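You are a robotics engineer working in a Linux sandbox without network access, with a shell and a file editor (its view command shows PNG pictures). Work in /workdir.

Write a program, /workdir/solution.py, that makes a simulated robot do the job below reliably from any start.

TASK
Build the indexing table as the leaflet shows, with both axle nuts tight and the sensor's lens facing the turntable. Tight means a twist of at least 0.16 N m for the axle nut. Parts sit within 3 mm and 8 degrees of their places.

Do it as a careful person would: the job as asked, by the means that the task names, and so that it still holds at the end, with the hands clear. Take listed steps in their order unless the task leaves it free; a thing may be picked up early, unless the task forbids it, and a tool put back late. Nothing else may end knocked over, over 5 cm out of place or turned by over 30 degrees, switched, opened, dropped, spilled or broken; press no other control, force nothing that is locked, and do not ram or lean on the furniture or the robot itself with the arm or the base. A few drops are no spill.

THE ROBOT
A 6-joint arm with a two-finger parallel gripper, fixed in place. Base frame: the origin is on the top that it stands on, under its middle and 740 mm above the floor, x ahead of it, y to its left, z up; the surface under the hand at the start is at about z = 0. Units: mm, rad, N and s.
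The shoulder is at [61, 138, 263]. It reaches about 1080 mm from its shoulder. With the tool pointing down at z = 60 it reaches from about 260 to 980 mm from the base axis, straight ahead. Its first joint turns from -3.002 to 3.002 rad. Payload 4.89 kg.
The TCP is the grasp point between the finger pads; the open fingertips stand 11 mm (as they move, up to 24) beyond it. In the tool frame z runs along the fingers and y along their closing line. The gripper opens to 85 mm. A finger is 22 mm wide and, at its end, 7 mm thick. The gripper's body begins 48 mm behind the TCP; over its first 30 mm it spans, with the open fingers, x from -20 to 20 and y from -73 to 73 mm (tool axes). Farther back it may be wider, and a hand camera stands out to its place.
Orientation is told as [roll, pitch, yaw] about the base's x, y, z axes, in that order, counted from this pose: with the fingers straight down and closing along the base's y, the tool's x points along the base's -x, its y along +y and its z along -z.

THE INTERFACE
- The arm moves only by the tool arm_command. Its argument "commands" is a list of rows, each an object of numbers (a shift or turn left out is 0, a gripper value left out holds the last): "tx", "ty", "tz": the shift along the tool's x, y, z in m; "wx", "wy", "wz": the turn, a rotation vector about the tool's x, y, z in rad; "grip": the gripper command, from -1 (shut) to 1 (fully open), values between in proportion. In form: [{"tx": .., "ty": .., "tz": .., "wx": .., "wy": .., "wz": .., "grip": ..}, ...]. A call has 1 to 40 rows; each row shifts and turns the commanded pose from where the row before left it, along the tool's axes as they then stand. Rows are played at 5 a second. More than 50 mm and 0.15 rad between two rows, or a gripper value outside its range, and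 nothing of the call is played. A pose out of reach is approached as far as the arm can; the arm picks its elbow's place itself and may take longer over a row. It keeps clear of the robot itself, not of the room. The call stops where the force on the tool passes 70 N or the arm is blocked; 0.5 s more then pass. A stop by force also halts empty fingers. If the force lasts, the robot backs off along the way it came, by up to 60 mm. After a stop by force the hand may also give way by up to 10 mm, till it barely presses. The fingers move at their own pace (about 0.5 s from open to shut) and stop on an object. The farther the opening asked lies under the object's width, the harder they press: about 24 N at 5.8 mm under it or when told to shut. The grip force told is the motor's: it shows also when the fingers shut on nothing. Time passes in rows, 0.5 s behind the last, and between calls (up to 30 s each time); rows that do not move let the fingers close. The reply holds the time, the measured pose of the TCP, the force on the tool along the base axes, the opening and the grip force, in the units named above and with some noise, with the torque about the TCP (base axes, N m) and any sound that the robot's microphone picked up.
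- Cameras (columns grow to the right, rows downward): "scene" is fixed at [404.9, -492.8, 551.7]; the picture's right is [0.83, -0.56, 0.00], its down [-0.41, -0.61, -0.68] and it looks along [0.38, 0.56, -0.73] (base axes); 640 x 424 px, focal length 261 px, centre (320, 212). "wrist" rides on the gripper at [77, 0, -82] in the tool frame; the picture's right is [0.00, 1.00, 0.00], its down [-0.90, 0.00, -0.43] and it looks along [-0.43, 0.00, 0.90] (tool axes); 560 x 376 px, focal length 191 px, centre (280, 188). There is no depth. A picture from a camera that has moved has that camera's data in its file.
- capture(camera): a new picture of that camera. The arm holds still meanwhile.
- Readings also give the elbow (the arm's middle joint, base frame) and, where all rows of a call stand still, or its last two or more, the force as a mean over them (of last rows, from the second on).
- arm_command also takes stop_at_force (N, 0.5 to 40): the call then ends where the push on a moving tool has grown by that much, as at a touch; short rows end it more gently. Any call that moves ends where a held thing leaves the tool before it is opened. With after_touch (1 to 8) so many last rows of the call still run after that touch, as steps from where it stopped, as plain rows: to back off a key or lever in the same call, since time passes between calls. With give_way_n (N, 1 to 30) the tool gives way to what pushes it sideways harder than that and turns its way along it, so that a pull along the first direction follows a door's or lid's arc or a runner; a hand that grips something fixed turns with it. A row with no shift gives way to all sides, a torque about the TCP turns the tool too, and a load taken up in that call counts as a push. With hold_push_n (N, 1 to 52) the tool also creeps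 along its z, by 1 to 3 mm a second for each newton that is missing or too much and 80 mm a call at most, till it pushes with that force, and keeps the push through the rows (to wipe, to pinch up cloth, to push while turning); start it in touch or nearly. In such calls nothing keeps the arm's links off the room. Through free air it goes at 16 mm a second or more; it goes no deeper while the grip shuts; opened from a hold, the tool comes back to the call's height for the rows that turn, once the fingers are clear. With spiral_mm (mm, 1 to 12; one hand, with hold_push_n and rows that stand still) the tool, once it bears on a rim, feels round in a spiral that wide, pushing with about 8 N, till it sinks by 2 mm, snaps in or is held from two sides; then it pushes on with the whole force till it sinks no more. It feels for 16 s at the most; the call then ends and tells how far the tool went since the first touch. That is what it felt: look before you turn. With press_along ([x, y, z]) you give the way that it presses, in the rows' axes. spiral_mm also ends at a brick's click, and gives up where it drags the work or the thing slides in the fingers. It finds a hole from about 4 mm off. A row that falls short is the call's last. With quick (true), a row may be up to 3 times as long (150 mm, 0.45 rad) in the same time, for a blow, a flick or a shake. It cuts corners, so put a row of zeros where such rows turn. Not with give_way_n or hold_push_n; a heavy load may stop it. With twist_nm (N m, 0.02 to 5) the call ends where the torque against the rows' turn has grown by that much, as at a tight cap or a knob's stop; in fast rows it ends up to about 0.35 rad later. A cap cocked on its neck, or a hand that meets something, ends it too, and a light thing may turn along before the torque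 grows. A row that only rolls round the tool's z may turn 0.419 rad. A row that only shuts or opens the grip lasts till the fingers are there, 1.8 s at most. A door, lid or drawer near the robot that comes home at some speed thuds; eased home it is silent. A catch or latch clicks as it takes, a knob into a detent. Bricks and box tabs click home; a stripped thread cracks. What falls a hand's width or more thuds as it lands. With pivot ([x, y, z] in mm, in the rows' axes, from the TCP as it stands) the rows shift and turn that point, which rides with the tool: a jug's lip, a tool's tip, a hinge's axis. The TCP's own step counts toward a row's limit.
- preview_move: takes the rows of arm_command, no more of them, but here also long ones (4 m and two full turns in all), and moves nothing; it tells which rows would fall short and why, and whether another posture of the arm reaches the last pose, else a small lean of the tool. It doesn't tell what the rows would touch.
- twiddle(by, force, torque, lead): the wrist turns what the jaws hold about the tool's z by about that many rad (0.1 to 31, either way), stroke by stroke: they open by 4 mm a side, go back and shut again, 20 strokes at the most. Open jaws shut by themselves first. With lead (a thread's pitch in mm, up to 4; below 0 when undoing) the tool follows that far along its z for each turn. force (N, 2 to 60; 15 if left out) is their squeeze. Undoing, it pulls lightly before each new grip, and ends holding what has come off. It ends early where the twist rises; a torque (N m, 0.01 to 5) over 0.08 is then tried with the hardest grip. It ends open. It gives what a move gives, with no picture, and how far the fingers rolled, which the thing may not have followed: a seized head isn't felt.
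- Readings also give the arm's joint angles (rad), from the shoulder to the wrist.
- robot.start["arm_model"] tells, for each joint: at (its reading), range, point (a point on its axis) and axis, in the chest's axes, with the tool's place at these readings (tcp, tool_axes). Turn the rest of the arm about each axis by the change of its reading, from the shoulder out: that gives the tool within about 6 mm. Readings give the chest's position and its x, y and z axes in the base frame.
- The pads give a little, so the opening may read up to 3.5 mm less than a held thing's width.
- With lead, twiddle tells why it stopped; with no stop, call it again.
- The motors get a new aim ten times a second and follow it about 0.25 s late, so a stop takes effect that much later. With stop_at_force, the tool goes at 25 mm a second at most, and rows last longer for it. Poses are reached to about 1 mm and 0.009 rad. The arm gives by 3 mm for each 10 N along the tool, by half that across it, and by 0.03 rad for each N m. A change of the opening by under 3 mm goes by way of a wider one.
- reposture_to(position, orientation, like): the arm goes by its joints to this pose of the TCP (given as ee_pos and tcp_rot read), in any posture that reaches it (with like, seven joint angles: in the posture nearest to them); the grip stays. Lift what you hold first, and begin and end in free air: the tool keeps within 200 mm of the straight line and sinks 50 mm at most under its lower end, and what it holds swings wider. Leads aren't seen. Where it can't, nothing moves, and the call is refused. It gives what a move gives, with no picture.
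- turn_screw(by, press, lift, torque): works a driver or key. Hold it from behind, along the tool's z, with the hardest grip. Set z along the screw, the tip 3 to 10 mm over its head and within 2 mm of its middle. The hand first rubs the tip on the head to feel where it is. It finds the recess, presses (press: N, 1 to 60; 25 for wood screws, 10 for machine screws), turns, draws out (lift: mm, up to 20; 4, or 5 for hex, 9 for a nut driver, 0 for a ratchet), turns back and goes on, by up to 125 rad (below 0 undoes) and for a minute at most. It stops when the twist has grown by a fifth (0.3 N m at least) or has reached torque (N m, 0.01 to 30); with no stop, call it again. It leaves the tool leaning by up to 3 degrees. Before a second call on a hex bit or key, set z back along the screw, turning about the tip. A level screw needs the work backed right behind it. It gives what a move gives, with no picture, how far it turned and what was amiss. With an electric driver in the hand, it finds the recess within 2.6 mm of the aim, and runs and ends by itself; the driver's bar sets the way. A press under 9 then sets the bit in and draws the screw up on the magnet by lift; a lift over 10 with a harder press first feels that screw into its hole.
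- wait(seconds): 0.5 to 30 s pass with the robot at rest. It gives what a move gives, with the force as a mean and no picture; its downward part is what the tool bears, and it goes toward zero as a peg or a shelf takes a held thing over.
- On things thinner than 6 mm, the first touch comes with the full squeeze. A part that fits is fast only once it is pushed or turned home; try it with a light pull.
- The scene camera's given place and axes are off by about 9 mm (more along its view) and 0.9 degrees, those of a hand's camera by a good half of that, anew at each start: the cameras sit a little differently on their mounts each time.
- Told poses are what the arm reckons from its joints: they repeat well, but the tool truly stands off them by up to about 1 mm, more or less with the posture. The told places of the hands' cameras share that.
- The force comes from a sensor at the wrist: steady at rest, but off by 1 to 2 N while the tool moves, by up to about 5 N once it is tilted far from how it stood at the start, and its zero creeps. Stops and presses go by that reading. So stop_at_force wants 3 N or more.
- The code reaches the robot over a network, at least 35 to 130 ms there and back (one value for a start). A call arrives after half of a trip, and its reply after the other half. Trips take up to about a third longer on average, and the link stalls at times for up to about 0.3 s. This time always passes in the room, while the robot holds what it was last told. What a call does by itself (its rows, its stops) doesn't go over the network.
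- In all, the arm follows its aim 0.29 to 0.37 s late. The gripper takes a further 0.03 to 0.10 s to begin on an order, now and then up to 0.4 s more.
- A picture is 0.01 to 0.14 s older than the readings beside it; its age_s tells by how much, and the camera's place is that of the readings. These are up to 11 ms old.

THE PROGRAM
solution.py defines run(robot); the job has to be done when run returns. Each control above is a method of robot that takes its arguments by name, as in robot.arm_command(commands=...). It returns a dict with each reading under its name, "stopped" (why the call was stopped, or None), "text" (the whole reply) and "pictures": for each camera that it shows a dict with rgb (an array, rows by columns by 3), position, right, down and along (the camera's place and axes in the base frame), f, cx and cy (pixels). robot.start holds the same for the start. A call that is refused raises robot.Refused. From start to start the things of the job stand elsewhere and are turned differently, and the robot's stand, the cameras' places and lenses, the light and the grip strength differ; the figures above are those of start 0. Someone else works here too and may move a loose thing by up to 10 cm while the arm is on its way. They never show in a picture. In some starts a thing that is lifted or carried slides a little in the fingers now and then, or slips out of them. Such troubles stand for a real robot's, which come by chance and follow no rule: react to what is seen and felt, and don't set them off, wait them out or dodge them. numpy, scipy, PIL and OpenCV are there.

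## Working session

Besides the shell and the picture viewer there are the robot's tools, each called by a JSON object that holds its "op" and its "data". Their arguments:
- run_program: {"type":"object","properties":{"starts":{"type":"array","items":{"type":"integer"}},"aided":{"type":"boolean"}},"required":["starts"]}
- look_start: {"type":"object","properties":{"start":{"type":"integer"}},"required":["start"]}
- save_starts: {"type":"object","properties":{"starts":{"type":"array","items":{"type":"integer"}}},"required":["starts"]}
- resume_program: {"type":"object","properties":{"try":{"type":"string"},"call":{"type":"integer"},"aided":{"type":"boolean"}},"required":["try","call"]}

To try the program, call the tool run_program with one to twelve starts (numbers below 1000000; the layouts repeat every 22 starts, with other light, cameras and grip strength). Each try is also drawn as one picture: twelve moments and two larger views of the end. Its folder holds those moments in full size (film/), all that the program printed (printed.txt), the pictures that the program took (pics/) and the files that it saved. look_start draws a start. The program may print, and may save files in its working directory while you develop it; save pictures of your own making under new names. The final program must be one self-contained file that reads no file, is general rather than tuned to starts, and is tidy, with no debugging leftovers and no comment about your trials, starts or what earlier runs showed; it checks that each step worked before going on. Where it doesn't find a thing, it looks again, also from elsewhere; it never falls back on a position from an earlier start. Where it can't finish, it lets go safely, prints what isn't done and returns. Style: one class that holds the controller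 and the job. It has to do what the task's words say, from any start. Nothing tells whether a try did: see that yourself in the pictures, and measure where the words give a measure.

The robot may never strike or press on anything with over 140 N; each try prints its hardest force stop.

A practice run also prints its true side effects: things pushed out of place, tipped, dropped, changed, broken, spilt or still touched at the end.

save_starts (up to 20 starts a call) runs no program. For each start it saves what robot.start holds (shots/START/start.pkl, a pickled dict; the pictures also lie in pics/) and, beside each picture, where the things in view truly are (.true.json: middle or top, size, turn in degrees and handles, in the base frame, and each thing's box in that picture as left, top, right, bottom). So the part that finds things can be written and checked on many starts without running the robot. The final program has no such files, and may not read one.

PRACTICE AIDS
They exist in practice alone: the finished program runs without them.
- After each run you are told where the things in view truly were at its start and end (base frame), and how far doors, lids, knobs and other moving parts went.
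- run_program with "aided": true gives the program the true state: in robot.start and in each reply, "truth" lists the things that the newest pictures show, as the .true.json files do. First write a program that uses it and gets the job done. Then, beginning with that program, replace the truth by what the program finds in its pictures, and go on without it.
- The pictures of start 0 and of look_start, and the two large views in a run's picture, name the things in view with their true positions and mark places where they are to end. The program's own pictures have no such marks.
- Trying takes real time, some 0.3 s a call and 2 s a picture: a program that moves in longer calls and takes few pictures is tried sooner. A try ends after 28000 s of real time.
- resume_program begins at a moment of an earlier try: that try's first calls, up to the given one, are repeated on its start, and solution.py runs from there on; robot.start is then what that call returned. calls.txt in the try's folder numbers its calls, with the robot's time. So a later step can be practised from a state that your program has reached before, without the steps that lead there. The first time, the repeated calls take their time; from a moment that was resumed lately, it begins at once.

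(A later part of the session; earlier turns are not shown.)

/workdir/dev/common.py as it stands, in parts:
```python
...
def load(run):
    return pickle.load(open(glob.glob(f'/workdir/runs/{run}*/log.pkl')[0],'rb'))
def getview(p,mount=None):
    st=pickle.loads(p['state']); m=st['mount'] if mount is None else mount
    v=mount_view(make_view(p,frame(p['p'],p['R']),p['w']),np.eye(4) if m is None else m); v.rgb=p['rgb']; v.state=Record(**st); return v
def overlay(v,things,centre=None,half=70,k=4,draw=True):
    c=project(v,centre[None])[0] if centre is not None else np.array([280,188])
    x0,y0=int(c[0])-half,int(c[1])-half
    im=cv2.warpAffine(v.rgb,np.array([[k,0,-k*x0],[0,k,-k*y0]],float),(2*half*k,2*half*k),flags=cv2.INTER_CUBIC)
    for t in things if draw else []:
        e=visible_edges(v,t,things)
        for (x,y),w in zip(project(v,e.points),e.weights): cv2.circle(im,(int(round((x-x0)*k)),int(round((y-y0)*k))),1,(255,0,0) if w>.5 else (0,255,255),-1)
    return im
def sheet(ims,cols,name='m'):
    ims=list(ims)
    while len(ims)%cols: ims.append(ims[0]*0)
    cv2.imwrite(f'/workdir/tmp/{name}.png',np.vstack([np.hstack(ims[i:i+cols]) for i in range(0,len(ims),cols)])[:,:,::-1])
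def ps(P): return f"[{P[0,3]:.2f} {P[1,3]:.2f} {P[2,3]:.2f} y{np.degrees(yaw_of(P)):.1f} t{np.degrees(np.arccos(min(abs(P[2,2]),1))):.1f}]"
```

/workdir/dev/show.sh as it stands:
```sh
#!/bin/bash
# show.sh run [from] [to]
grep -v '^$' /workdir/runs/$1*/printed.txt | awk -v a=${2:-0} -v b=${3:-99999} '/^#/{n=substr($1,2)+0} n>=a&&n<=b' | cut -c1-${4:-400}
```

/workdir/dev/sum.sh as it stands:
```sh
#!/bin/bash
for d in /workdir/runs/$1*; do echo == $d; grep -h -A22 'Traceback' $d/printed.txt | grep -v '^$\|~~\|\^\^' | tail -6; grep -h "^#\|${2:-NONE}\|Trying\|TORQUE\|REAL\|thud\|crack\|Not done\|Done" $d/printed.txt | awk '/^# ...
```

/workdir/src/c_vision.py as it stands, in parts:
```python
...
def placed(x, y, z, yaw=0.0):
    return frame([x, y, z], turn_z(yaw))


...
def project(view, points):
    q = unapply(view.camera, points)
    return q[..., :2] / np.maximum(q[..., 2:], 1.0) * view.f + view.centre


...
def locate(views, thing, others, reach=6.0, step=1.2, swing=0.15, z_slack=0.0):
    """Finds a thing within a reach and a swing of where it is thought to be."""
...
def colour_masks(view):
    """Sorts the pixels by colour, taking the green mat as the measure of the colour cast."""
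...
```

{"op": "run_program", "data": {"starts": [22,23,24,25,26,27,28,29,30,31,32], "aided": true}}

```text
start 22: the program ran to its end; ended at 842 s after 317 calls; force stops 0; side effects: none; picture: runs/021_start22/film.png
truly, at the start (base frame, mm): indexer base middle [495.0, 74.0, 45.0], turned 1.0 degrees; short spacer middle [752.0, 1.0, 5.0], turned 55.0 degrees; long spacer middle [654.0, -58.0, 9.0], turned 27.0 degrees; drive wheel middle [802.0, 101.0, 24.0], turned -4.0 degrees; star wheel middle [207.0, -80.0, 23.0], turned 26.0 degrees; turntable middle [234.0, 122.0, 10.0], turned 17.0 degrees; hand wheel middle [896.0, -47.0, 7.0], turned 68.0 degrees; workpiece nest middle [449.0, -105.0, 8.0], turned -10.0 degrees; workpiece nest middle [333.0, -53.0, 8.0], turned -176.0 degrees; workpiece nest middle [752.0, -102.0, 8.0], turned -170.0 degrees; workpiece nest middle [526.0, -99.0, 8.0], turned -159.0 degrees; optical sensor middle [364.0, 199.0, 14.0], turned -31.0 degrees; axle nut middle [641.0, -151.0, 7.0], turned 38.0 degrees; axle nut middle [686.0, 14.0, 7.0], turned -105.0 degrees
truly, at the end (base frame, mm): indexer base middle [495.0, 74.0, 45.0], turned 1.0 degrees; drive wheel middle [597.0, 76.0, 46.0], turned 1.0 degrees; star wheel middle [485.0, 74.0, 52.0], turned 91.0 degrees; turntable middle [486.0, 74.0, 66.0], turned 1.0 degrees; hand wheel middle [585.0, 76.0, 63.0], turned 91.0 degrees; workpiece nest middle [485.0, 124.0, 70.0], turned -29.0 degrees; workpiece nest middle [486.0, 24.0, 70.0], turned 139.0 degrees; workpiece nest middle [436.0, 74.0, 70.0], turned -154.0 degrees; workpiece nest middle [536.0, 74.0, 70.0], turned -129.0 degrees; optical sensor middle [385.0, 73.0, 76.0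], turned 2.0 degrees; axle nut middle [585.0, 76.0, 78.0], turned 73.0 degrees; axle nut middle [485.0, 74.0, 84.0], turned -97.0 degrees; leaflet middle [431.0, 353.0, 133.0], turned -1.0 degrees

start 23: the program ran to its end; ended at 844 s after 328 calls; force stops 0; side effects: none; picture: runs/021_start23/film.png
truly, at the start (base frame, mm): indexer base middle [105.0, 480.0, 45.0], turned 90.0 degrees; short spacer middle [207.0, 844.0, 5.0], turned 128.0 degrees; long spacer middle [249.0, 667.0, 9.0], turned 26.0 degrees; drive wheel middle [11.0, 744.0, 24.0], turned 132.0 degrees; star wheel middle [268.0, 208.0, 23.0], turned 96.0 degrees; turntable middle [23.0, 233.0, 10.0], turned 108.0 degrees; hand wheel middle [287.0, 868.0, 7.0], turned -18.0 degrees; workpiece nest middle [298.0, 503.0, 8.0], turned 95.0 degrees; workpiece nest middle [-44.0, 457.0, 8.0], turned 13.0 degrees; workpiece nest middle [320.0, 599.0, 8.0], turned -73.0 degrees; workpiece nest middle [109.0, 881.0, 8.0], turned -168.0 degrees; optical sensor middle [208.0, 615.0, 14.0], turned -115.0 degrees; axle nut middle [157.0, 789.0, 7.0], turned 112.0 degrees; axle nut middle [154.0, 680.0, 7.0], turned -72.0 degrees; leaflet middle [-203.0, 461.0, 133.0], turned 86.0 degrees
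truly, at the end (base frame, mm): indexer base middle [105.0, 480.0, 45.0], turned 90.0 degrees; drive wheel middle [105.0, 581.0, 46.0], turned 89.0 degrees; star wheel middle [105.0, 470.0, 52.0], turned -180.0 degrees; turntable middle [105.0, 469.0, 66.0], turned 90.0 degrees; hand wheel middle [105.0, 570.0, 63.0], turned -1.0 degrees; workpiece nest middle [156.0, 469.0, 70.0], turned 95.0 degrees; workpiece nest middle [105.0, 520.0, 70.0], turned 28.0 degrees; workpiece nest middle [105.0, 420.0, 70.0], turned -28.0 degrees; workpiece nest middle [55.0, 469.0, 70.0], turned 132.0 degrees; optical sensor middle [105.0, 370.0, 76.0], turned 90.0 degrees; axle nut middle [105.0, 570.0, 78.0], turned 97.0 degrees; axle nut middle [105.0, 470.0, 84.0], turned -87.0 degrees; leaflet middle [-203.0, 461.0, 133.0], turned 86.0 degrees

start 24: the program ran to its end; ended at 878 s after 330 calls; force stops 0; side effects: none; picture: runs/021_start24/film.png
truly, at the start (base frame, mm): indexer base middle [205.0, 480.0, 45.0], turned 90.0 degrees; short spacer middle [318.0, 869.0, 5.0], turned 31.0 degrees; long spacer middle [357.0, 540.0, 9.0], turned -87.0 degrees; drive wheel middle [49.0, 822.0, 24.0], turned 14.0 degrees; star wheel middle [331.0, 251.0, 23.0], turned 121.0 degrees; turntable middle [129.0, 208.0, 10.0], turned 109.0 degrees; hand wheel middle [194.0, 727.0, 7.0], turned -96.0 degrees; workpiece nest middle [408.0, 443.0, 8.0], turned -4.0 degrees; workpiece nest middle [69.0, 362.0, 8.0], turned 51.0 degrees; workpiece nest middle [366.0, 375.0, 8.0], turned -95.0 degrees; workpiece nest middle [405.0, 670.0, 8.0], turned 114.0 degrees; optical sensor middle [67.0, 513.0, 14.0], turned 64.0 degrees; axle nut middle [244.0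, 790.0, 7.0], turned -20.0 degrees; axle nut middle [345.0, 790.0, 7.0], turned 157.0 degrees
truly, at the end (base frame, mm): indexer base middle [205.0, 480.0, 45.0], turned 90.0 degrees; drive wheel middle [205.0, 581.0, 46.0], turned 90.0 degrees; star wheel middle [205.0, 470.0, 52.0], turned 180.0 degrees; turntable middle [205.0, 470.0, 66.0], turned 90.0 degrees; hand wheel middle [204.0, 570.0, 63.0], turned -90.0 degrees; workpiece nest middle [205.0, 421.0, 70.0], turned 41.0 degrees; workpiece nest middle [205.0, 520.0, 70.0], turned 51.0 degrees; workpiece nest middle [255.0, 470.0, 70.0], turned -110.0 degrees; workpiece nest middle [155.0, 470.0, 70.0], turned 84.0 degrees; optical sensor middle [204.0, 370.0, 76.0], turned 90.0 degrees; axle nut middle [205.0, 470.0, 84.0], turned -27.0 degrees; axle nut middle [205.0, 570.0, 78.0], turned 162.0 degrees; leaflet middle [-100.0, 433.0, 133.0], turned 92.0 degrees

start 25: the program ran to its end; ended at 900 s after 345 calls; force stops 0; side effects: none; picture: runs/021_start25/film.png
truly, at the start (base frame, mm): indexer base middle [192.0, 489.0, 45.0], turned 91.0 degrees; short spacer middle [301.0, 318.0, 5.0], turned -163.0 degrees; long spacer middle [359.0, 631.0, 9.0], turned 41.0 degrees; drive wheel middle [73.0, 755.0, 24.0], turned 96.0 degrees; star wheel middle [359.0, 189.0, 23.0], turned 108.0 degrees; turntable middle [141.0, 235.0, 10.0], turned 106.0 degrees; hand wheel middle [190.0, 903.0, 7.0], turned -73.0 degrees; workpiece nest middle [367.0, 457.0, 8.0], turned -110.0 degrees; workpiece nest middle [310.0, 718.0, 8.0], turned 12.0 degrees; workpiece nest middle [187.0, 701.0, 8.0], turned 158.0 degrees; workpiece nest middle [376.0, 309.0, 8.0], turned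 172.0 degrees; optical sensor middle [60.0, 550.0, 14.0], turned 112.0 degrees; axle nut middle [331.0, 919.0, 7.0], turned -78.0 degrees; axle nut middle [443.0, 786.0, 7.0], turned 99.0 degrees; leaflet middle [-108.0, 383.0, 133.0], turned 93.0 degrees
truly, at the end (base frame, mm): indexer base middle [191.0, 489.0, 45.0], turned 91.0 degrees; drive wheel middle [189.0, 591.0, 46.0], turned 94.0 degrees; turntable middle [192.0, 479.0, 66.0], turned 91.0 degrees; hand wheel middle [190.0, 579.0, 63.0], turned -88.0 degrees; workpiece nest middle [242.0, 480.0, 70.0], turned -123.0 degrees; workpiece nest middle [142.0, 478.0, 70.0], turned -17.0 degrees; workpiece nest middle [191.0, 530.0, 70.0], turned 174.0 degrees; workpiece nest middle [192.0, 430.0, 70.0], turned -156.0 degrees; optical sensor middle [193.0, 379.0, 76.0], turned 91.0 degrees; axle nut middle [190.0, 579.0, 78.0], turned -67.0 degrees; axle nut middle [192.0, 479.0, 84.0], turned -10.0 degrees; leaflet middle [-108.0, 383.0, 133.0], turned 93.0 degrees

start 26: the program ran to its end; ended at 647 s after 315 calls; force stops 0; side effects: none; picture: runs/021_start26/film.png
truly, at the start (base frame, mm): indexer base middle [218.0, 498.0, 45.0], turned 87.0 degrees; short spacer middle [416.0, 687.0, 5.0], turned -168.0 degrees; long spacer middle [249.0, 668.0, 9.0], turned -32.0 degrees; drive wheel middle [119.0, 835.0, 24.0], turned 16.0 degrees; star wheel middle [335.0, 219.0, 23.0], turned 101.0 degrees; turntable middle [129.0, 226.0, 10.0], turned 111.0 degrees; hand wheel middle [326.0, 775.0, 7.0], turned -142.0 degrees; workpiece nest middle [402.0, 447.0, 8.0], turned -99.0 degrees; workpiece nest middle [351.0, 542.0, 8.0], turned -168.0 degrees; workpiece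 nest middle [101.0, 687.0, 8.0], turned -179.0 degrees; workpiece nest middle [431.0, 527.0, 8.0], turned -141.0 degrees; optical sensor middle [65.0, 445.0, 14.0], turned -86.0 degrees; axle nut middle [289.0, 892.0, 7.0], turned -8.0 degrees; axle nut middle [339.0, 611.0, 7.0], turned 40.0 degrees; leaflet middle [-80.0, 503.0, 133.0], turned 90.0 degrees
truly, at the end (base frame, mm): indexer base middle [218.0, 498.0, 45.0], turned 87.0 degrees; drive wheel middle [222.0, 599.0, 46.0], turned 88.0 degrees; star wheel middle [217.0, 488.0, 52.0], turned 177.0 degrees; turntable middle [217.0, 488.0, 66.0], turned 87.0 degrees; hand wheel middle [221.0, 588.0, 63.0], turned -92.0 degrees; workpiece nest middle [402.0, 447.0, 8.0], turned -99.0 degrees; workpiece nest middle [351.0, 542.0, 8.0], turned -168.0 degrees; workpiece nest middle [101.0, 687.0, 8.0], turned -179.0 degrees; workpiece nest middle [431.0, 527.0, 8.0], turned -141.0 degrees; optical sensor middle [65.0, 445.0, 14.0], turned -86.0 degrees; axle nut middle [289.0, 892.0, 7.0], turned -8.0 degrees; axle nut middle [339.0, 611.0, 7.0], turned 40.0 degrees; leaflet middle [-80.0, 503.0, 133.0], turned 90.0 degrees

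start 27: the program ran to its end; ended at 963 s after 381 calls; force stops 0; side effects: none; picture: runs/021_start27/film.png
truly, at the start (base frame, mm): indexer base middle [104.0, 528.0, 45.0], turned -96.0 degrees; short spacer middle [323.0, 503.0, 5.0], turned -16.0 degrees; long spacer middle [156.0, 883.0, 9.0], turned 100.0 degrees; drive wheel middle [30.0, 856.0, 24.0], turned 172.0 degrees; star wheel middle [245.0, 193.0, 23.0], turned 117.0 degrees; turntable middle [19.0, 231.0, 10.0], turned 102.0 degrees; hand wheel middle [187.0, 741.0, 7.0], turned 1.0 degrees; workpiece nest middle [189.0, 321.0, 8.0], turned -170.0 degrees; workpiece nest middle [-39.0, 537.0, 8.0], turned -49.0 degrees; workpiece nest middle [247.0, 478.0, 8.0], turned -82.0 degrees; workpiece nest middle [302.0, 690.0, 8.0], turned -48.0 degrees; optical sensor middle [78.0, 744.0, 14.0], turned -42.0 degrees; axle nut middle [252.0, 590.0, 7.0], turned -43.0 degrees; axle nut middle [249.0, 756.0, 7.0], turned -174.0 degrees; leaflet middle [-196.0, 432.0, 133.0], turned 92.0 degrees
truly, at the end (base frame, mm): indexer base middle [104.0, 528.0, 45.0], turned -96.0 degrees; drive wheel middle [93.0, 427.0, 46.0], turned -96.0 degrees; star wheel middle [105.0, 538.0, 52.0], turned 174.0 degrees; turntable middle [105.0, 538.0, 66.0], turned 85.0 degrees; hand wheel middle [95.0, 438.0, 63.0], turned 84.0 degrees; workpiece nest middle [100.0, 489.0, 70.0], turned -145.0 degrees; workpiece nest middle [110.0, 588.0, 70.0], turned -24.0 degrees; workpiece nest middle [155.0, 534.0, 70.0], turned -103.0 degrees; workpiece nest middle [55.0, 543.0, 70.0], turned -83.0 degrees; optical sensor middle [115.0, 637.0, 76.0], turned -96.0 degrees; axle nut middle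 [105.0, 538.0, 84.0], turned -30.0 degrees; axle nut middle [94.0, 438.0, 78.0], turned -158.0 degrees; leaflet middle [-196.0, 432.0, 133.0], turned 92.0 degrees

start 28: the program ran to its end; ended at 908 s after 335 calls; force stops 0; side effects: none; picture: runs/021_start28/film.png
truly, at the start (base frame, mm): indexer base middle [89.0, 480.0, 45.0], turned 90.0 degrees; short spacer middle [-64.0, 586.0, 5.0], turned -5.0 degrees; long spacer middle [276.0, 788.0, 9.0], turned -179.0 degrees; drive wheel middle [66.0, 699.0, 24.0], turned 6.0 degrees; star wheel middle [242.0, 183.0, 23.0], turned 129.0 degrees; turntable middle [8.0, 198.0, 10.0], turned 92.0 degrees; hand wheel middle [220.0, 824.0, 7.0], turned -44.0 degrees; workpiece nest middle [239.0, 359.0, 8.0], turned 126.0 degrees; workpiece nest middle [302.0, 474.0, 8.0], turned 56.0 degrees; workpiece nest middle [275.0, 650.0, 8.0], turned -155.0 degrees; workpiece nest middle [286.0, 571.0, 8.0], turned -111.0 degrees; optical sensor middle [-43.0, 447.0, 14.0], turned 141.0 degrees; axle nut middle [183.0, 703.0, 7.0], turned -44.0 degrees; axle nut middle [-38.0, 703.0, 7.0], turned 5.0 degrees; leaflet middle [-202.0, 481.0, 133.0], turned 91.0 degrees
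truly, at the end (base frame, mm): indexer base middle [88.0, 479.0, 45.0], turned 90.0 degrees; drive wheel middle [88.0, 581.0, 46.0], turned 90.0 degrees; turntable middle [88.0, 470.0, 66.0], turned 89.0 degrees; hand wheel middle [89.0, 569.0, 63.0], turned 0.0 degrees; workpiece nest middle [138.0, 469.0, 70.0], turned 126.0 degrees; workpiece nest middle [88.0, 420.0, 70.0], turned 70.0 degrees; workpiece nest middle [38.0, 470.0, 70.0], turned -87.0 degrees; workpiece nest middle [89.0, 519.0, 70.0], turned -96.0 degrees; optical sensor middle [88.0, 369.0, 76.0], turned 90.0 degrees; axle nut middle [88.0, 469.0, 84.0], turned -41.0 degrees; axle nut middle [88.0, 569.0, 78.0], turned -8.0 degrees; leaflet middle [-202.0, 481.0, 133.0], turned 91.0 degrees

start 29: the program ran to its end; ended at 857 s after 324 calls; force stops 0; side effects: none; picture: runs/021_start29/film.png
truly, at the start (base frame, mm): indexer base middle [480.0, 95.0, 45.0], turned 0.0 degrees; short spacer middle [769.0, -28.0, 5.0], turned -129.0 degrees; long spacer middle [677.0, 237.0, 9.0], turned 50.0 degrees; drive wheel middle [815.0, 110.0, 24.0], turned -30.0 degrees; star wheel middle [218.0, -37.0, 23.0], turned -11.0 degrees; turntable middle [230.0, 160.0, 10.0], turned 25.0 degrees; hand wheel middle [762.0, -93.0, 7.0], turned -38.0 degrees; workpiece nest middle [590.0, -34.0, 8.0], turned -167.0 degrees; workpiece nest middle [425.0, -56.0, 8.0], turned 64.0 degrees; workpiece nest middle [506.0, -42.0, 8.0], turned 4.0 degrees; workpiece nest middle [517.0, -117.0, 8.0], turned -36.0 degrees; optical sensor middle [662.0, 144.0, 14.0], turned -154.0 degrees; axle nut middle [825.0, -12.0, 7.0], turned -12.0 degrees; axle nut middle [664.0, -17.0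, 7.0], turned 6.0 degrees
truly, at the end (base frame, mm): indexer base middle [480.0, 95.0, 45.0], turned 0.0 degrees; drive wheel middle [581.0, 95.0, 46.0], turned 0.0 degrees; star wheel middle [470.0, 95.0, 52.0], turned 0.0 degrees; turntable middle [470.0, 95.0, 66.0], turned 1.0 degrees; hand wheel middle [570.0, 95.0, 63.0], turned 0.0 degrees; workpiece nest middle [471.0, 45.0, 70.0], turned 135.0 degrees; workpiece nest middle [469.0, 145.0, 70.0], turned 20.0 degrees; workpiece nest middle [520.0, 97.0, 70.0], turned 35.0 degrees; workpiece nest middle [420.0, 94.0, 70.0], turned 40.0 degrees; optical sensor middle [369.0, 95.0, 76.0], turned 0.0 degrees; axle nut middle [570.0, 95.0, 78.0], turned -7.0 degrees; axle nut middle [470.0, 95.0, 84.0], turned 27.0 degrees; leaflet middle [553.0, 395.0, 133.0], turned 3.0 degrees

start 30: the program ran to its end; ended at 842 s after 322 calls; force stops 0; side effects: none; picture: runs/021_start30/film.png
truly, at the start (base frame, mm): indexer base middle [204.0, 480.0, 45.0], turned 90.0 degrees; short spacer middle [396.0, 708.0, 5.0], turned 102.0 degrees; long spacer middle [364.0, 637.0, 9.0], turned -112.0 degrees; drive wheel middle [121.0, 752.0, 24.0], turned 1.0 degrees; star wheel middle [354.0, 198.0, 23.0], turned 119.0 degrees; turntable middle [150.0, 189.0, 10.0], turned 97.0 degrees; hand wheel middle [386.0, 867.0, 7.0], turned -67.0 degrees; workpiece nest middle [383.0, 329.0, 8.0], turned 79.0 degrees; workpiece nest middle [341.0, 444.0, 8.0], turned 117.0 degrees; workpiece nest middle [345.0, 534.0, 8.0], turned 159.0 degrees; workpiece nest middle [315.0, 702.0, 8.0], turned 144.0 degrees; optical sensor middle [91.0, 388.0, 14.0], turned 46.0 degrees; axle nut middle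 [98.0, 595.0, 7.0], turned 179.0 degrees; axle nut middle [421.0, 465.0, 7.0], turned 150.0 degrees
truly, at the end (base frame, mm): indexer base middle [204.0, 480.0, 45.0], turned 90.0 degrees; drive wheel middle [204.0, 581.0, 46.0], turned 90.0 degrees; turntable middle [204.0, 470.0, 66.0], turned 90.0 degrees; hand wheel middle [204.0, 570.0, 63.0], turned -90.0 degrees; workpiece nest middle [204.0, 420.0, 70.0], turned 109.0 degrees; workpiece nest middle [254.0, 469.0, 70.0], turned 116.0 degrees; workpiece nest middle [204.0, 520.0, 70.0], turned 159.0 degrees; workpiece nest middle [154.0, 470.0, 70.0], turned 84.0 degrees; optical sensor middle [204.0, 370.0, 76.0], turned 90.0 degrees; axle nut middle [204.0, 470.0, 84.0], turned -144.0 degrees; axle nut middle [204.0, 570.0, 78.0], turned -165.0 degrees; leaflet middle [-100.0, 478.0, 133.0], turned 96.0 degrees

start 31: the program ran to its end; ended at 938 s after 375 calls; force stops 0; side effects: none; picture: runs/021_start31/film.png
truly, at the start (base frame, mm): indexer base middle [191.0, 477.0, 45.0], turned 89.0 degrees; short spacer middle [301.0, 469.0, 5.0], turned -66.0 degrees; long spacer middle [117.0, 670.0, 9.0], turned -35.0 degrees; drive wheel middle [137.0, 863.0, 24.0], turned 33.0 degrees; star wheel middle [334.0, 233.0, 23.0], turned 127.0 degrees; turntable middle [145.0, 191.0, 10.0], turned 98.0 degrees; hand wheel middle [321.0, 800.0, 7.0], turned 13.0 degrees; workpiece nest middle [437.0, 461.0, 8.0], turned 105.0 degrees; workpiece nest middle [338.0, 370.0, 8.0], turned 76.0 degrees; workpiece nest middle [257.0, 729.0, 8.0], turned -81.0 degrees; workpiece nest middle [416.0, 627.0, 8.0], turned 178.0 degrees; optical sensor middle [42.0, 507.0, 14.0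], turned -24.0 degrees; axle nut middle [313.0, 647.0, 7.0], turned 74.0 degrees; axle nut middle [186.0, 664.0, 7.0], turned -164.0 degrees; leaflet middle [-101.0, 467.0, 133.0], turned 89.0 degrees
truly, at the end (base frame, mm): indexer base middle [190.0, 477.0, 45.0], turned 89.0 degrees; drive wheel middle [192.0, 579.0, 46.0], turned 89.0 degrees; turntable middle [190.0, 468.0, 66.0], turned 89.0 degrees; hand wheel middle [192.0, 567.0, 63.0], turned -1.0 degrees; workpiece nest middle [189.0, 418.0, 70.0], turned 164.0 degrees; workpiece nest middle [240.0, 467.0, 70.0], turned 75.0 degrees; workpiece nest middle [191.0, 518.0, 70.0], turned -65.0 degrees; workpiece nest middle [140.0, 469.0, 70.0], turned 177.0 degrees; optical sensor middle [189.0, 368.0, 76.0], turned 89.0 degrees; axle nut middle [190.0, 467.0, 84.0], turned 83.0 degrees; axle nut middle [192.0, 567.0, 78.0], turned -142.0 degrees; leaflet middle [-101.0, 467.0, 133.0], turned 89.0 degrees

start 32: the program ran to its end; ended at 844 s after 306 calls; force stops 0; side effects: none; picture: runs/021_start32/film.png
truly, at the start (base frame, mm): indexer base middle [503.0, -136.0, 45.0], turned -4.0 degrees; short spacer middle [545.0, 17.0, 5.0], turned 128.0 degrees; long spacer middle [529.0, -260.0, 9.0], turned -78.0 degrees; drive wheel middle [839.0, -34.0, 24.0], turned 53.0 degrees; star wheel middle [241.0, -219.0, 23.0], turned 4.0 degrees; turntable middle [248.0, -23.0, 10.0], turned 14.0 degrees; hand wheel middle [840.0, -214.0, 7.0], turned -20.0 degrees; workpiece nest middle [205.0, -340.0, 8.0], turned 91.0 degrees; workpiece nest middle [627.0, -264.0, 8.0], turned -20.0 degrees; workpiece nest middle [626.0, 52.0, 8.0], turned -30.0 degrees; workpiece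 nest middle [384.0, 0.0, 8.0], turned 177.0 degrees; optical sensor middle [703.0, 39.0, 14.0], turned -12.0 degrees; axle nut middle [462.0, -291.0, 7.0], turned -49.0 degrees; axle nut middle [658.0, -332.0, 7.0], turned 79.0 degrees
truly, at the end (base frame, mm): indexer base middle [503.0, -135.0, 45.0], turned -4.0 degrees; drive wheel middle [605.0, -143.0, 46.0], turned -5.0 degrees; star wheel middle [494.0, -135.0, 52.0], turned 85.0 degrees; turntable middle [494.0, -134.0, 66.0], turned -5.0 degrees; hand wheel middle [594.0, -142.0, 63.0], turned -5.0 degrees; workpiece nest middle [444.0, -130.0, 70.0], turned 162.0 degrees; workpiece nest middle [544.0, -139.0, 70.0], turned -10.0 degrees; workpiece nest middle [490.0, -185.0, 70.0], turned -95.0 degrees; workpiece nest middle [498.0, -85.0, 70.0], turned 157.0 degrees; optical sensor middle [394.0, -127.0, 76.0], turned -5.0 degrees; axle nut middle [493.0, -135.0, 84.0], turned -23.0 degrees; axle nut middle [593.0, -142.0, 78.0], turned 150.0 degrees; leaflet middle [405.0, 208.0, 133.0], turned 2.0 degrees
```

```bash
cd /workdir; dev/sum.sh 021 | grep -v REAL
```

```text
== /workdir/runs/021_start22
#184 TORQUE 0.21000000000000002 -0.18234551537109173
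#223 TORQUE 0.22999999999999998 -0.8551632039434287
#316 Done: the indexing table is built.
== /workdir/runs/021_start23
#27 Trying again: the long spacer is not between the fingers.
#30 Trying again: the long spacer is no longer where it was.
#189 TORQUE 0.27 -0.07891394108492153
#236 TORQUE 0.29 0.11179757477893312
#327 Done: the indexing table is built.
== /workdir/runs/021_start24
#62 Trying again: the drive wheel is not between the fingers.
#65 Trying again: the drive wheel is no longer where it was.
#194 TORQUE 0.27 -0.31817788124999985
#236 TORQUE 0.21 -0.5918010624092973
#329 Done: the indexing table is built.
== /workdir/runs/021_start25
#194 TORQUE 0.23 -0.4707677885442658
#242 TORQUE 0.21000000000000002 0.03315364575430109
#344 Done: the indexing table is built.
== /workdir/runs/021_start26
#188 Trying again: something is in the way of the fingers at the nut.
#202 Trying again: something is in the way of the fingers at the nut.
#216 Trying again: something is in the way of the fingers at the nut.
#230 Trying again: something is in the way of the fingers at the nut.
#244 Trying again: something is in the way of the fingers at the nut.
#258 Trying again: something is in the way of the fingers at the nut.
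#272 Trying again: something is in the way of the fingers at the nut.
#286 Trying again: something is in the way of the fingers at the nut.
#300 Trying again: something is in the way of the fingers at the nut.
#314 Not done: nut, nut, nest, nest, nest, nest, sensor, because something is in the way of the fingers at the nut.
== /workdir/runs/021_start27
#83 Trying again: the star wheel is not between the fingers.
#86 Trying again: the star wheel is no longer where it was.
#187 TORQUE 0.24 -0.6137253629203979
#232 TORQUE 0.21000000000000002 -0.6334283687639951
#313     TEXT moment: [0.02, 0.0, 0.0] | joints allow a turn about the tool's z of: [3.316, -2.618] | heard: thud | stopped in row 10: the held thing left the tool; the c
#313 Trying again: the sensor has slipped out of the fingers.
#380 Done: the indexing table is built.
== /workdir/runs/021_start28
#180 TORQUE 0.29000000000000004 -0.6788065025989275
#220 TORQUE 0.22999999999999998 -0.40815317451140737
#281     TEXT moment: [0.05, 0.11, 0.0] | joints allow a turn about the tool's z of: [2.269, -3.665] | heard: thud | stopped in row 11: the held thing left the tool; the 
#281 Trying again: the nest has slipped out of the fingers.
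#334 Done: the indexing table is built.
== /workdir/runs/021_start29
#45 Trying again: the short spacer is not between the fingers.
#48 Trying again: the short spacer is no longer where it was.
#186 TORQUE 0.24 -1.1125005889564699
#233 TORQUE 0.3 -0.5603376413230392
#323 Done: the indexing table is built.
== /workdir/runs/021_start30
#182 TORQUE 0.25 -0.9268914670913139
#228 TORQUE 0.21 -0.34106251308416663
#321 Done: the indexing table is built.
== /workdir/runs/021_start31
#202 TORQUE 0.22999999999999998 -0.19184146291027693
#258 TORQUE 0.2 0.8388180055567271
#284 Trying again: the nest has slipped out of the fingers.
#374 Done: the indexing table is built.
== /workdir/runs/021_start32
#169 TORQUE 0.28 -0.153183623940539
#208 TORQUE 0.31 -0.6590089048830581
#305 Done: the indexing table is built.
```

```bash
cd /workdir && dev/show.sh 021_start26 170 196 230
```

```text
#170 PIC 53 look<look_from<inspect
#171 t364 follow<travel<look_from n7  p[216.5, 487.3, 131.3] r[-0.006, 0.503, 1.258] F[1.3, -0.1, 0.5] M-0.1 w85.2 g0.1 
#172 PIC 54 look<look_from<inspect
#173 t368 follow<travel<look_from n16  p[185.7, 391.0, 130.0] r[-0.003, -0.003, 2.766] F[1.0, -0.3, -0.1] M0.03 w85.2 g0.0 
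#174 PIC 55 look<look_from<inspect
    FIT inspect nut q0.62 n30 [216.70 418.41 47.65 y139.5 t50.2] d[31.28 26.87 48.57] dy139.5 TRUE [339.00 611.00 0.00 y40.0 t0.0] 0
      axis [0.01 0.77 0.64]
#175 t384 follow<travel<pick n35  p[228.4, 430.8, 129.5] r[-0.145, 0.035, -1.465] F[0.5, -0.1, 0.2] M-0.01 w85.2 g0.0 
#176 t385 grip<pick<move_aside n2  p[228.3, 430.8, 129.5] r[-0.145, 0.035, -1.465] F[0.9, -0.4, 0.0] M-0.01 w45.2 g0.2 
#177 PIC 56 look<pick<move_aside
    FIT pick nut q0.43 n5 [221.64 418.60 47.65 y139.5 t50.2] d[ 4.94  0.19 -0.  ] dy0.0 TRUE [339.00 611.00 0.00 y40.0 t0.0] 0
#178 t387 follow<pick<move_aside n3  p[231.0, 430.7, 120.0] r[-0.15, 0.028, -1.465] F[0.7, -0.2, 0.5] M0.01 w45.2 g0.1 
#179 t390 pick<move_aside<fit_part n12 {'stop_at_force': 7.0} p[225.2, 430.9, 84.4] r[-0.15, 0.028, -1.465] F[1.2, -0.6, 2.2] M0.0 w45.2 g0.1 stopped in row 11: the force on the tool changed by as much as was ask
#180 t395 follow<travel<overview n25  p[241.1, 655.1, 239.9] r[-0.002, 0.299, 1.298] F[1.2, -1.0, 0.4] M-0.06 w45.2 g0.0 
#181 t397 grip<overview<pick n2  p[241.1, 655.1, 239.9] r[-0.002, 0.299, 1.298] F[1.2, -0.5, 0.5] M-0.06 w85.2 g0.1 
#182 PIC 57 look<overview<pick
#183 t399 follow<travel<look_from n7  p[290.1, 829.1, 240.0] r[0.0, -0.002, 1.3] F[1.1, -0.9, -0.3] M0.02 w85.2 g0.1 
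#184 PIC 58 look<look_from<overview
#185 t402 follow<travel<look_from n11  p[195.2, 481.9, 240.7] r[-0.002, 0.297, 1.299] F[1.2, -0.5, -0.1] M-0.05 w85.2 g0.1 
#186 PIC 59 look<look_from<overview
#187 t404 follow<travel<look_from n7  p[149.2, 317.7, 239.7] r[0.0, 0.606, 1.299] F[1.7, 0.4, 0.7] M-0.15 w85.2 g0.1 
#188 PIC 60 look<look_from<overview
    FIT still_there nest q0.84 n102 [350.94 542.07 -1.04 y-0.0 t0.0] d[-0.06  0.28 -0.  ] dy0.0 TRUE [351.00 542.00 0.00 y-168.0 t0.0] 0
    FIT still_there nest q0.96 n103 [402.29 446.40 -1.04 y0.0 t0.0] d[-0.06  0.11  0.  ] dy0.0 TRUE [402.00 447.00 0.00 y-99.0 t0.0] 0
    FIT still_there nut q0.88 n46 [338.09 610.69 -1.04 y0.0 t0.0] d[-0.36  0.02 -0.  ] dy0.0 TRUE [339.00 611.00 0.00 y40.0 t0.0] 0
    FIT still_there nest q0.73 n102 [100.97 686.79 -1.04 y-0.0 t0.0] d[-0.23  0.02 -0.  ] dy0.0 TRUE [101.00 687.00 0.00 y-179.0 t0.0] 0
    FIT still_there sensor q0.81 n53 [64.90 446.49 -1.04 y-86.3 t0.0] d[ 0.14 -0.   -0.  ] dy-0.4 TRUE [64.86 447.00 0.00 y-86.0 t0.0] 0
    FIT still_there nest q0.82 n102 [430.80 526.29 -1.04 y0.0 t0.0] d[-0.3 -0.1  0. ] dy0.0 TRUE [431.00 527.00 0.00 y-141.0 t0.0] 0
    FIT still_there nut q0.45 n5 [221.88 418.63 47.65 y139.5 t50.2] d[ 0.24  0.03 -0.  ] dy0.0 TRUE [339.00 611.00 0.00 y40.0 t0.0] 0
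Trying again: something is in the way of the fingers at the nut.
#189 t411 follow<travel<pick n24  p[232.8, 430.3, 131.2] r[-0.15, 0.036, -1.454] F[1.1, -0.7, 0.5] M0.0 w85.2 g0.0 
#190 t412 grip<pick<move_aside n2  p[232.8, 430.3, 131.1] r[-0.15, 0.036, -1.454] F[1.1, -0.6, 0.6] M0.0 w45.2 g0.0 
#191 PIC 61 look<pick<move_aside
    FIT pick nut q0.32 n4 [217.88 418.57 47.65 y139.5 t50.2] d[-3.76 -0.03  0.  ] dy-0.0 TRUE [339.00 611.00 0.00 y40.0 t0.0] 0
#192 t414 follow<pick<move_aside n3  p[227.1, 430.7, 120.0] r[-0.151, 0.037, -1.463] F[1.0, -0.7, 0.4] M0.0 w45.2 g0.0 
#193 t416 pick<move_aside<fit_part n12 {'stop_at_force': 7.0} p[222.3, 431.0, 84.0] r[-0.146, 0.038, -1.463] F[-0.1, -1.0, 2.2] M-0.01 w45.2 g0.1 stopped in row 11: the force on the tool changed by as much as was ask
#194 t422 follow<travel<overview n25  p[241.9, 655.4, 239.7] r[0.002, 0.304, 1.302] F[1.3, -0.7, -0.2] M-0.08 w45.2 g0.0 
#195 t423 grip<overview<pick n2  p[241.9, 655.4, 239.7] r[0.002, 0.304, 1.3] F[1.2, -0.4, 0.4] M-0.06 w85.2 g0.0 
#196 PIC 62 look<overview<pick
```

```bash
cd /workdir && grep -n "DETECT\|MOUNT" runs/021_start26/printed.txt | cut -c1-900; dev/show.sh 021_start26 156 168 200; cat > tmp/n26.py <<'E'
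exec(open('/workdir/dev/common.py').read())
L=load('021_start26'); m=pickle.loads(L[20]['state'])['mount']
ims=[]
for i,p in enumerate(L[:53]):
    if 'overview' not in p['name']: continue
    v=getview(p,m); th=Record(kind='nut',pose=placed(289,892,-1))
    r=locate([v],th,[]); print(i,p['name'],r.quality,r.seen,ps(r.pose),project(v,th.pose[:3,3][None]))
    if r.seen>3: th.pose=r.pose; ims+=[overlay(v,[th],th.pose[:3,3],half=35,k=4,draw=d) for d in (0,1)]
sheet(ims,4)
cv2.imwrite('/workdir/tmp/a.png',np.hstack([L[0]['rgb'],L[1]['rgb']])[:,:,::-1])
E
python tmp/n26.py
```

```text
22:    MOUNT [-1.14  7.66  2.49] [-1.19  0.17  0.54] [217.86 497.04 -1.22 y87.3 t0.0]
24:    DETECT [('nest', '[350.96 541.82 -1.22 y-0.0 t0.0]'), ('short spacer', '[415.45 686.91 -1.22 y-0.0 t0.0]'), ('hand wheel', '[325.93 774.43 -1.22 y38.8 t0.0]'), ('star wheel', '[335.20 218.23 -1.22 y11.1 t0.0]'), ('turntable', '[128.59 225.34 -1.22 y21.7 t0.0]'), ('nest', '[402.31 446.27 -1.22 y0.0 t0.0]'), ('nut', '[338.45 610.59 -1.22 y0.0 t0.0]'), ('long spacer', '[249.01 667.10 -1.22 y0.0 t0.0]'), ('nest', '[101.09 686.81 -1.22 y0.0 t0.0]'), ('drive wheel', '[107.61 831.96 -1.22 y15.6 t0.0]'), ('sensor', '[64.84 446.48 -1.22 y-85.8 t0.0]'), ('nest', '[431.02 526.35 -1.22 y0.0 t0.0]')]
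25:    MOUNT [-0.99  7.68  2.26] [-1.19  0.12  0.51] [217.87 497.02 -1.04 y87.3 t0.0]
233:    DETECT []
#156 PIC 46 look<look_from<inspect
#157 t321 follow<travel<look_from n16  p[340.3, 545.6, 131.7] r[0.005, 0.0, 2.599] F[1.0, -0.6, -0.4] M0.03 w85.2 g0.0 
#158 PIC 47 look<look_from<inspect
    FIT inspect nut q0.30 n309 [373.93 544.79 13.24 y-169.7 t90.0] d[34.51 -0.76 14.16] dy-169.7 TRUE [339.00 611.00 0.00 y40.0 t0.0] 0
      axis [-0.99 -0.16 -0.  ]
#159 t334 follow<travel<look_from n24  p[158.0, 602.2, 130.9] r[0.002, -0.003, -0.089] F[0.8, -0.4, 0.1] M0.02 w85.2 g0.1 
#160 PIC 48 look<look_from<inspect
#161 t338 follow<travel<look_from n15  p[156.2, 601.2, 130.4] r[0.002, 0.098, 1.414] F[0.7, -1.0, 0.4] M0.01 w85.2 g0.0 
#162 PIC 49 look<look_from<inspect
#163 t340 follow<travel<look_from n7  p[175.1, 700.3, 130.5] r[0.002, 0.501, 1.408] F[1.1, -0.3, 0.8] M-0.08 w85.2 g0.1 
#164 PIC 50 look<look_from<inspect
#165 t344 follow<travel<look_from n16  p[157.7, 601.2, 130.5] r[-0.006, 0.002, 2.909] F[0.7, -0.5, 0.6] M0.03 w85.2 g0.0 
#166 PIC 51 look<look_from<inspect
    FIT inspect nut q0.33 n196 [166.59 596.63 13.27 y-166.1 t90.0] d[ 9.17 -4.92 14.19] dy-166.1 TRUE [339.00 611.00 0.00 y40.0 t0.0] 0
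      axis [-1.    0.06  0.  ]
#167 t358 follow<travel<look_from n27  p[185.5, 392.6, 131.6] r[-0.008, -0.002, -0.241] F[0.6, -0.4, 0.2] M0.02 w85.2 g0.1 
#168 PIC 52 look<look_from<inspect
0 look<overview<survey 0.32075471698113217 2.3000000000000007 [287.02 883.78 -1.00 y-0.0 t0.0] [[289.21 301.66]]
1 look<look_from<overview 0.8313253012048193 46.800000000000004 [288.74 892.36 -1.00 y0.0 t0.0] [[289.99 175.42]]
2 look<look_from<overview 0.0 0.0 [283.00 886.00 -1.00 y0.0 t0.0] [[289.82 376.22]]
3 look<look_from<overview 0.0 0.0 [283.00 886.00 -1.00 y0.0 t0.0] [[296.39 670.3 ]]
40 look<overview<find 0.11363636363636363 1.4000000000000004 [283.07 888.12 -1.00 y-0.0 t0.0] [[289.91 301.68]]
41 look<look_from<overview 0.8493975903614458 46.800000000000004 [288.89 892.14 -1.00 y-0.0 t0.0] [[290.07 174.58]]
42 look<look_from<overview 0.0 0.0 [283.00 886.00 -1.00 y0.0 t0.0] [[290.11 377.66]]
43 look<look_from<overview 0.0 0.0 [283.00 886.00 -1.00 y0.0 t0.0] [[297.6  666.88]]
```

View /workdir/tmp/m.png

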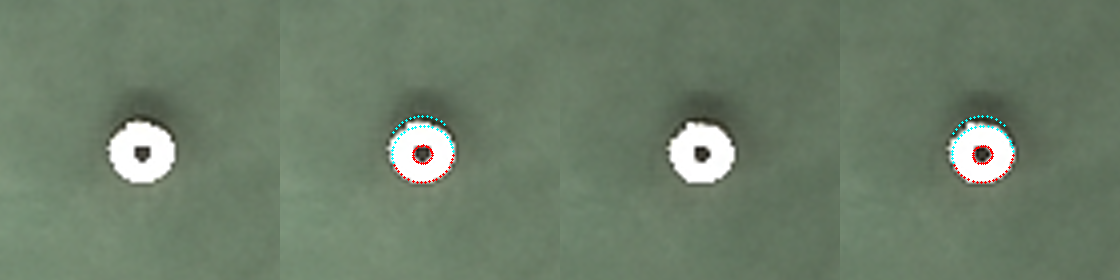

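View /workdir/tmp/a.png

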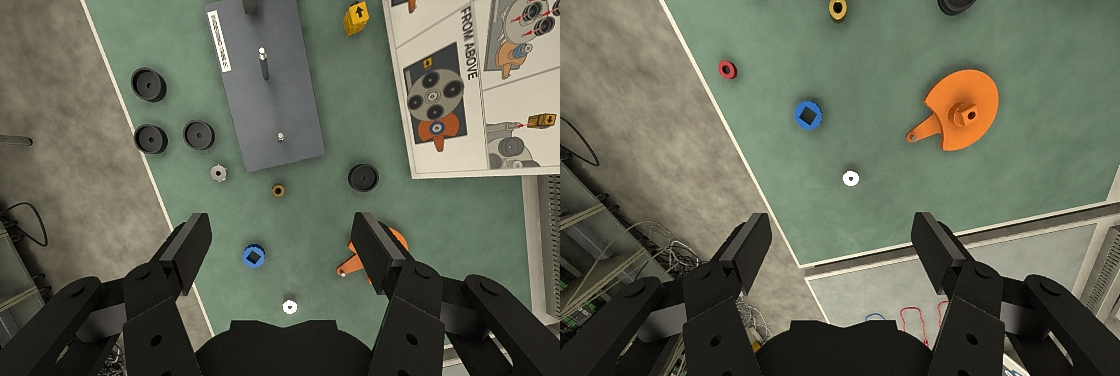

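```bash
cd /workdir && cat > tmp/n26b.py <<'E'
exec(open('/workdir/dev/common.py').read())
L=load('021_start26'); m=pickle.loads(L[20]['state'])['mount']
for i in (0,1,41):
    v=getview(L[i],m); x,y=project(v,np.array([[289+9,892,13.]]))[0].round().astype(int)
    M=colour_masks(v); print(i,v.rgb[y,x],v.tint[y,x],[k for k in M if M[k][y,x]],'mat tint',np.median(v.tint[M['mat']],axis=0))
E
python tmp/n26b.py; ls dev; grep -h "FIT inspect" runs/*/printed.txt | cut -c1-150
```

```text
0 [255 255 255] [-0.  0.] ['slate'] mat tint [0.15 0.18]
1 [255 255 255] [0. 0.] ['slate'] mat tint [0.15 0.18]
41 [255 255 255] [-0.  0.] ['slate'] mat tint [0.16 0.18]
ba.py
cases.py
common.py
dims.py
ed.py
heldeval.py
lib0.py
lib1.py
mk.sh
mock.py
mocks.sh
mont.py
rect.py
regress.py
resume.py
show.sh
slides.sh
spoteval.py
strayeval.py
sum.sh
wrap.py
x_drop.py
x_drop2.py
x_reach.py
    FIT inspect sensor q0.64 n445 [190.11 354.12 11.42 y-161.4 t75.8] d[12.77  0.92 11.99] dy-161.4 TRUE [176.89 352.65 -4.00 y-161.0 t0.0] 74
    FIT inspect sensor q0.71 n275 [271.50 316.64 -0.45 y-150.0 t0.0] d[ 0.12 -0.01  0.09] dy-150.0 TRUE [270.73 316.00 0.00 y-150.0 t0.0] 0
    FIT inspect nut q0.30 n309 [373.93 544.79 13.24 y-169.7 t90.0] d[34.51 -0.76 14.16] dy-169.7 TRUE [339.00 611.00 0.00 y40.0 t0.0] 0
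    FIT inspect nut q0.33 n196 [166.59 596.63 13.27 y-166.1 t90.0] d[ 9.17 -4.92 14.19] dy-166.1 TRUE [339.00 611.00 0.00 y40.0 t0.0] 0
    FIT inspect nut q0.62 n30 [216.70 418.41 47.65 y139.5 t50.2] d[31.28 26.87 48.57] dy139.5 TRUE [339.00 611.00 0.00 y40.0 t0.0] 0
    FIT inspect sensor q0.74 n487 [10.27 819.88 9.76 y-53.1 t71.2] d[-5.31  7.04 10.87] dy-53.1 TRUE [17.77 809.58 -4.00 y-52.0 t0.0] 71
    FIT inspect sensor q0.77 n193 [17.44 800.62 -1.07 y-166.1 t0.0] d[ 0.   -0.2   0.04] dy-166.1 TRUE [17.93 800.52 0.00 y-165.0 t0.0] 0
    FIT inspect nest q0.92 n399 [187.55 568.85 -1.01 y85.7 t0.0] d[0.42 0.   0.23] dy85.7 TRUE [187.00 569.00 0.00 y74.0 t0.0] 0
    FIT inspect nest q0.83 n392 [255.53 729.47 -0.26 y173.6 t0.0] d[0.36 0.01 0.24] dy173.6 TRUE [256.00 729.00 0.00 y-85.0 t0.0] 0
```

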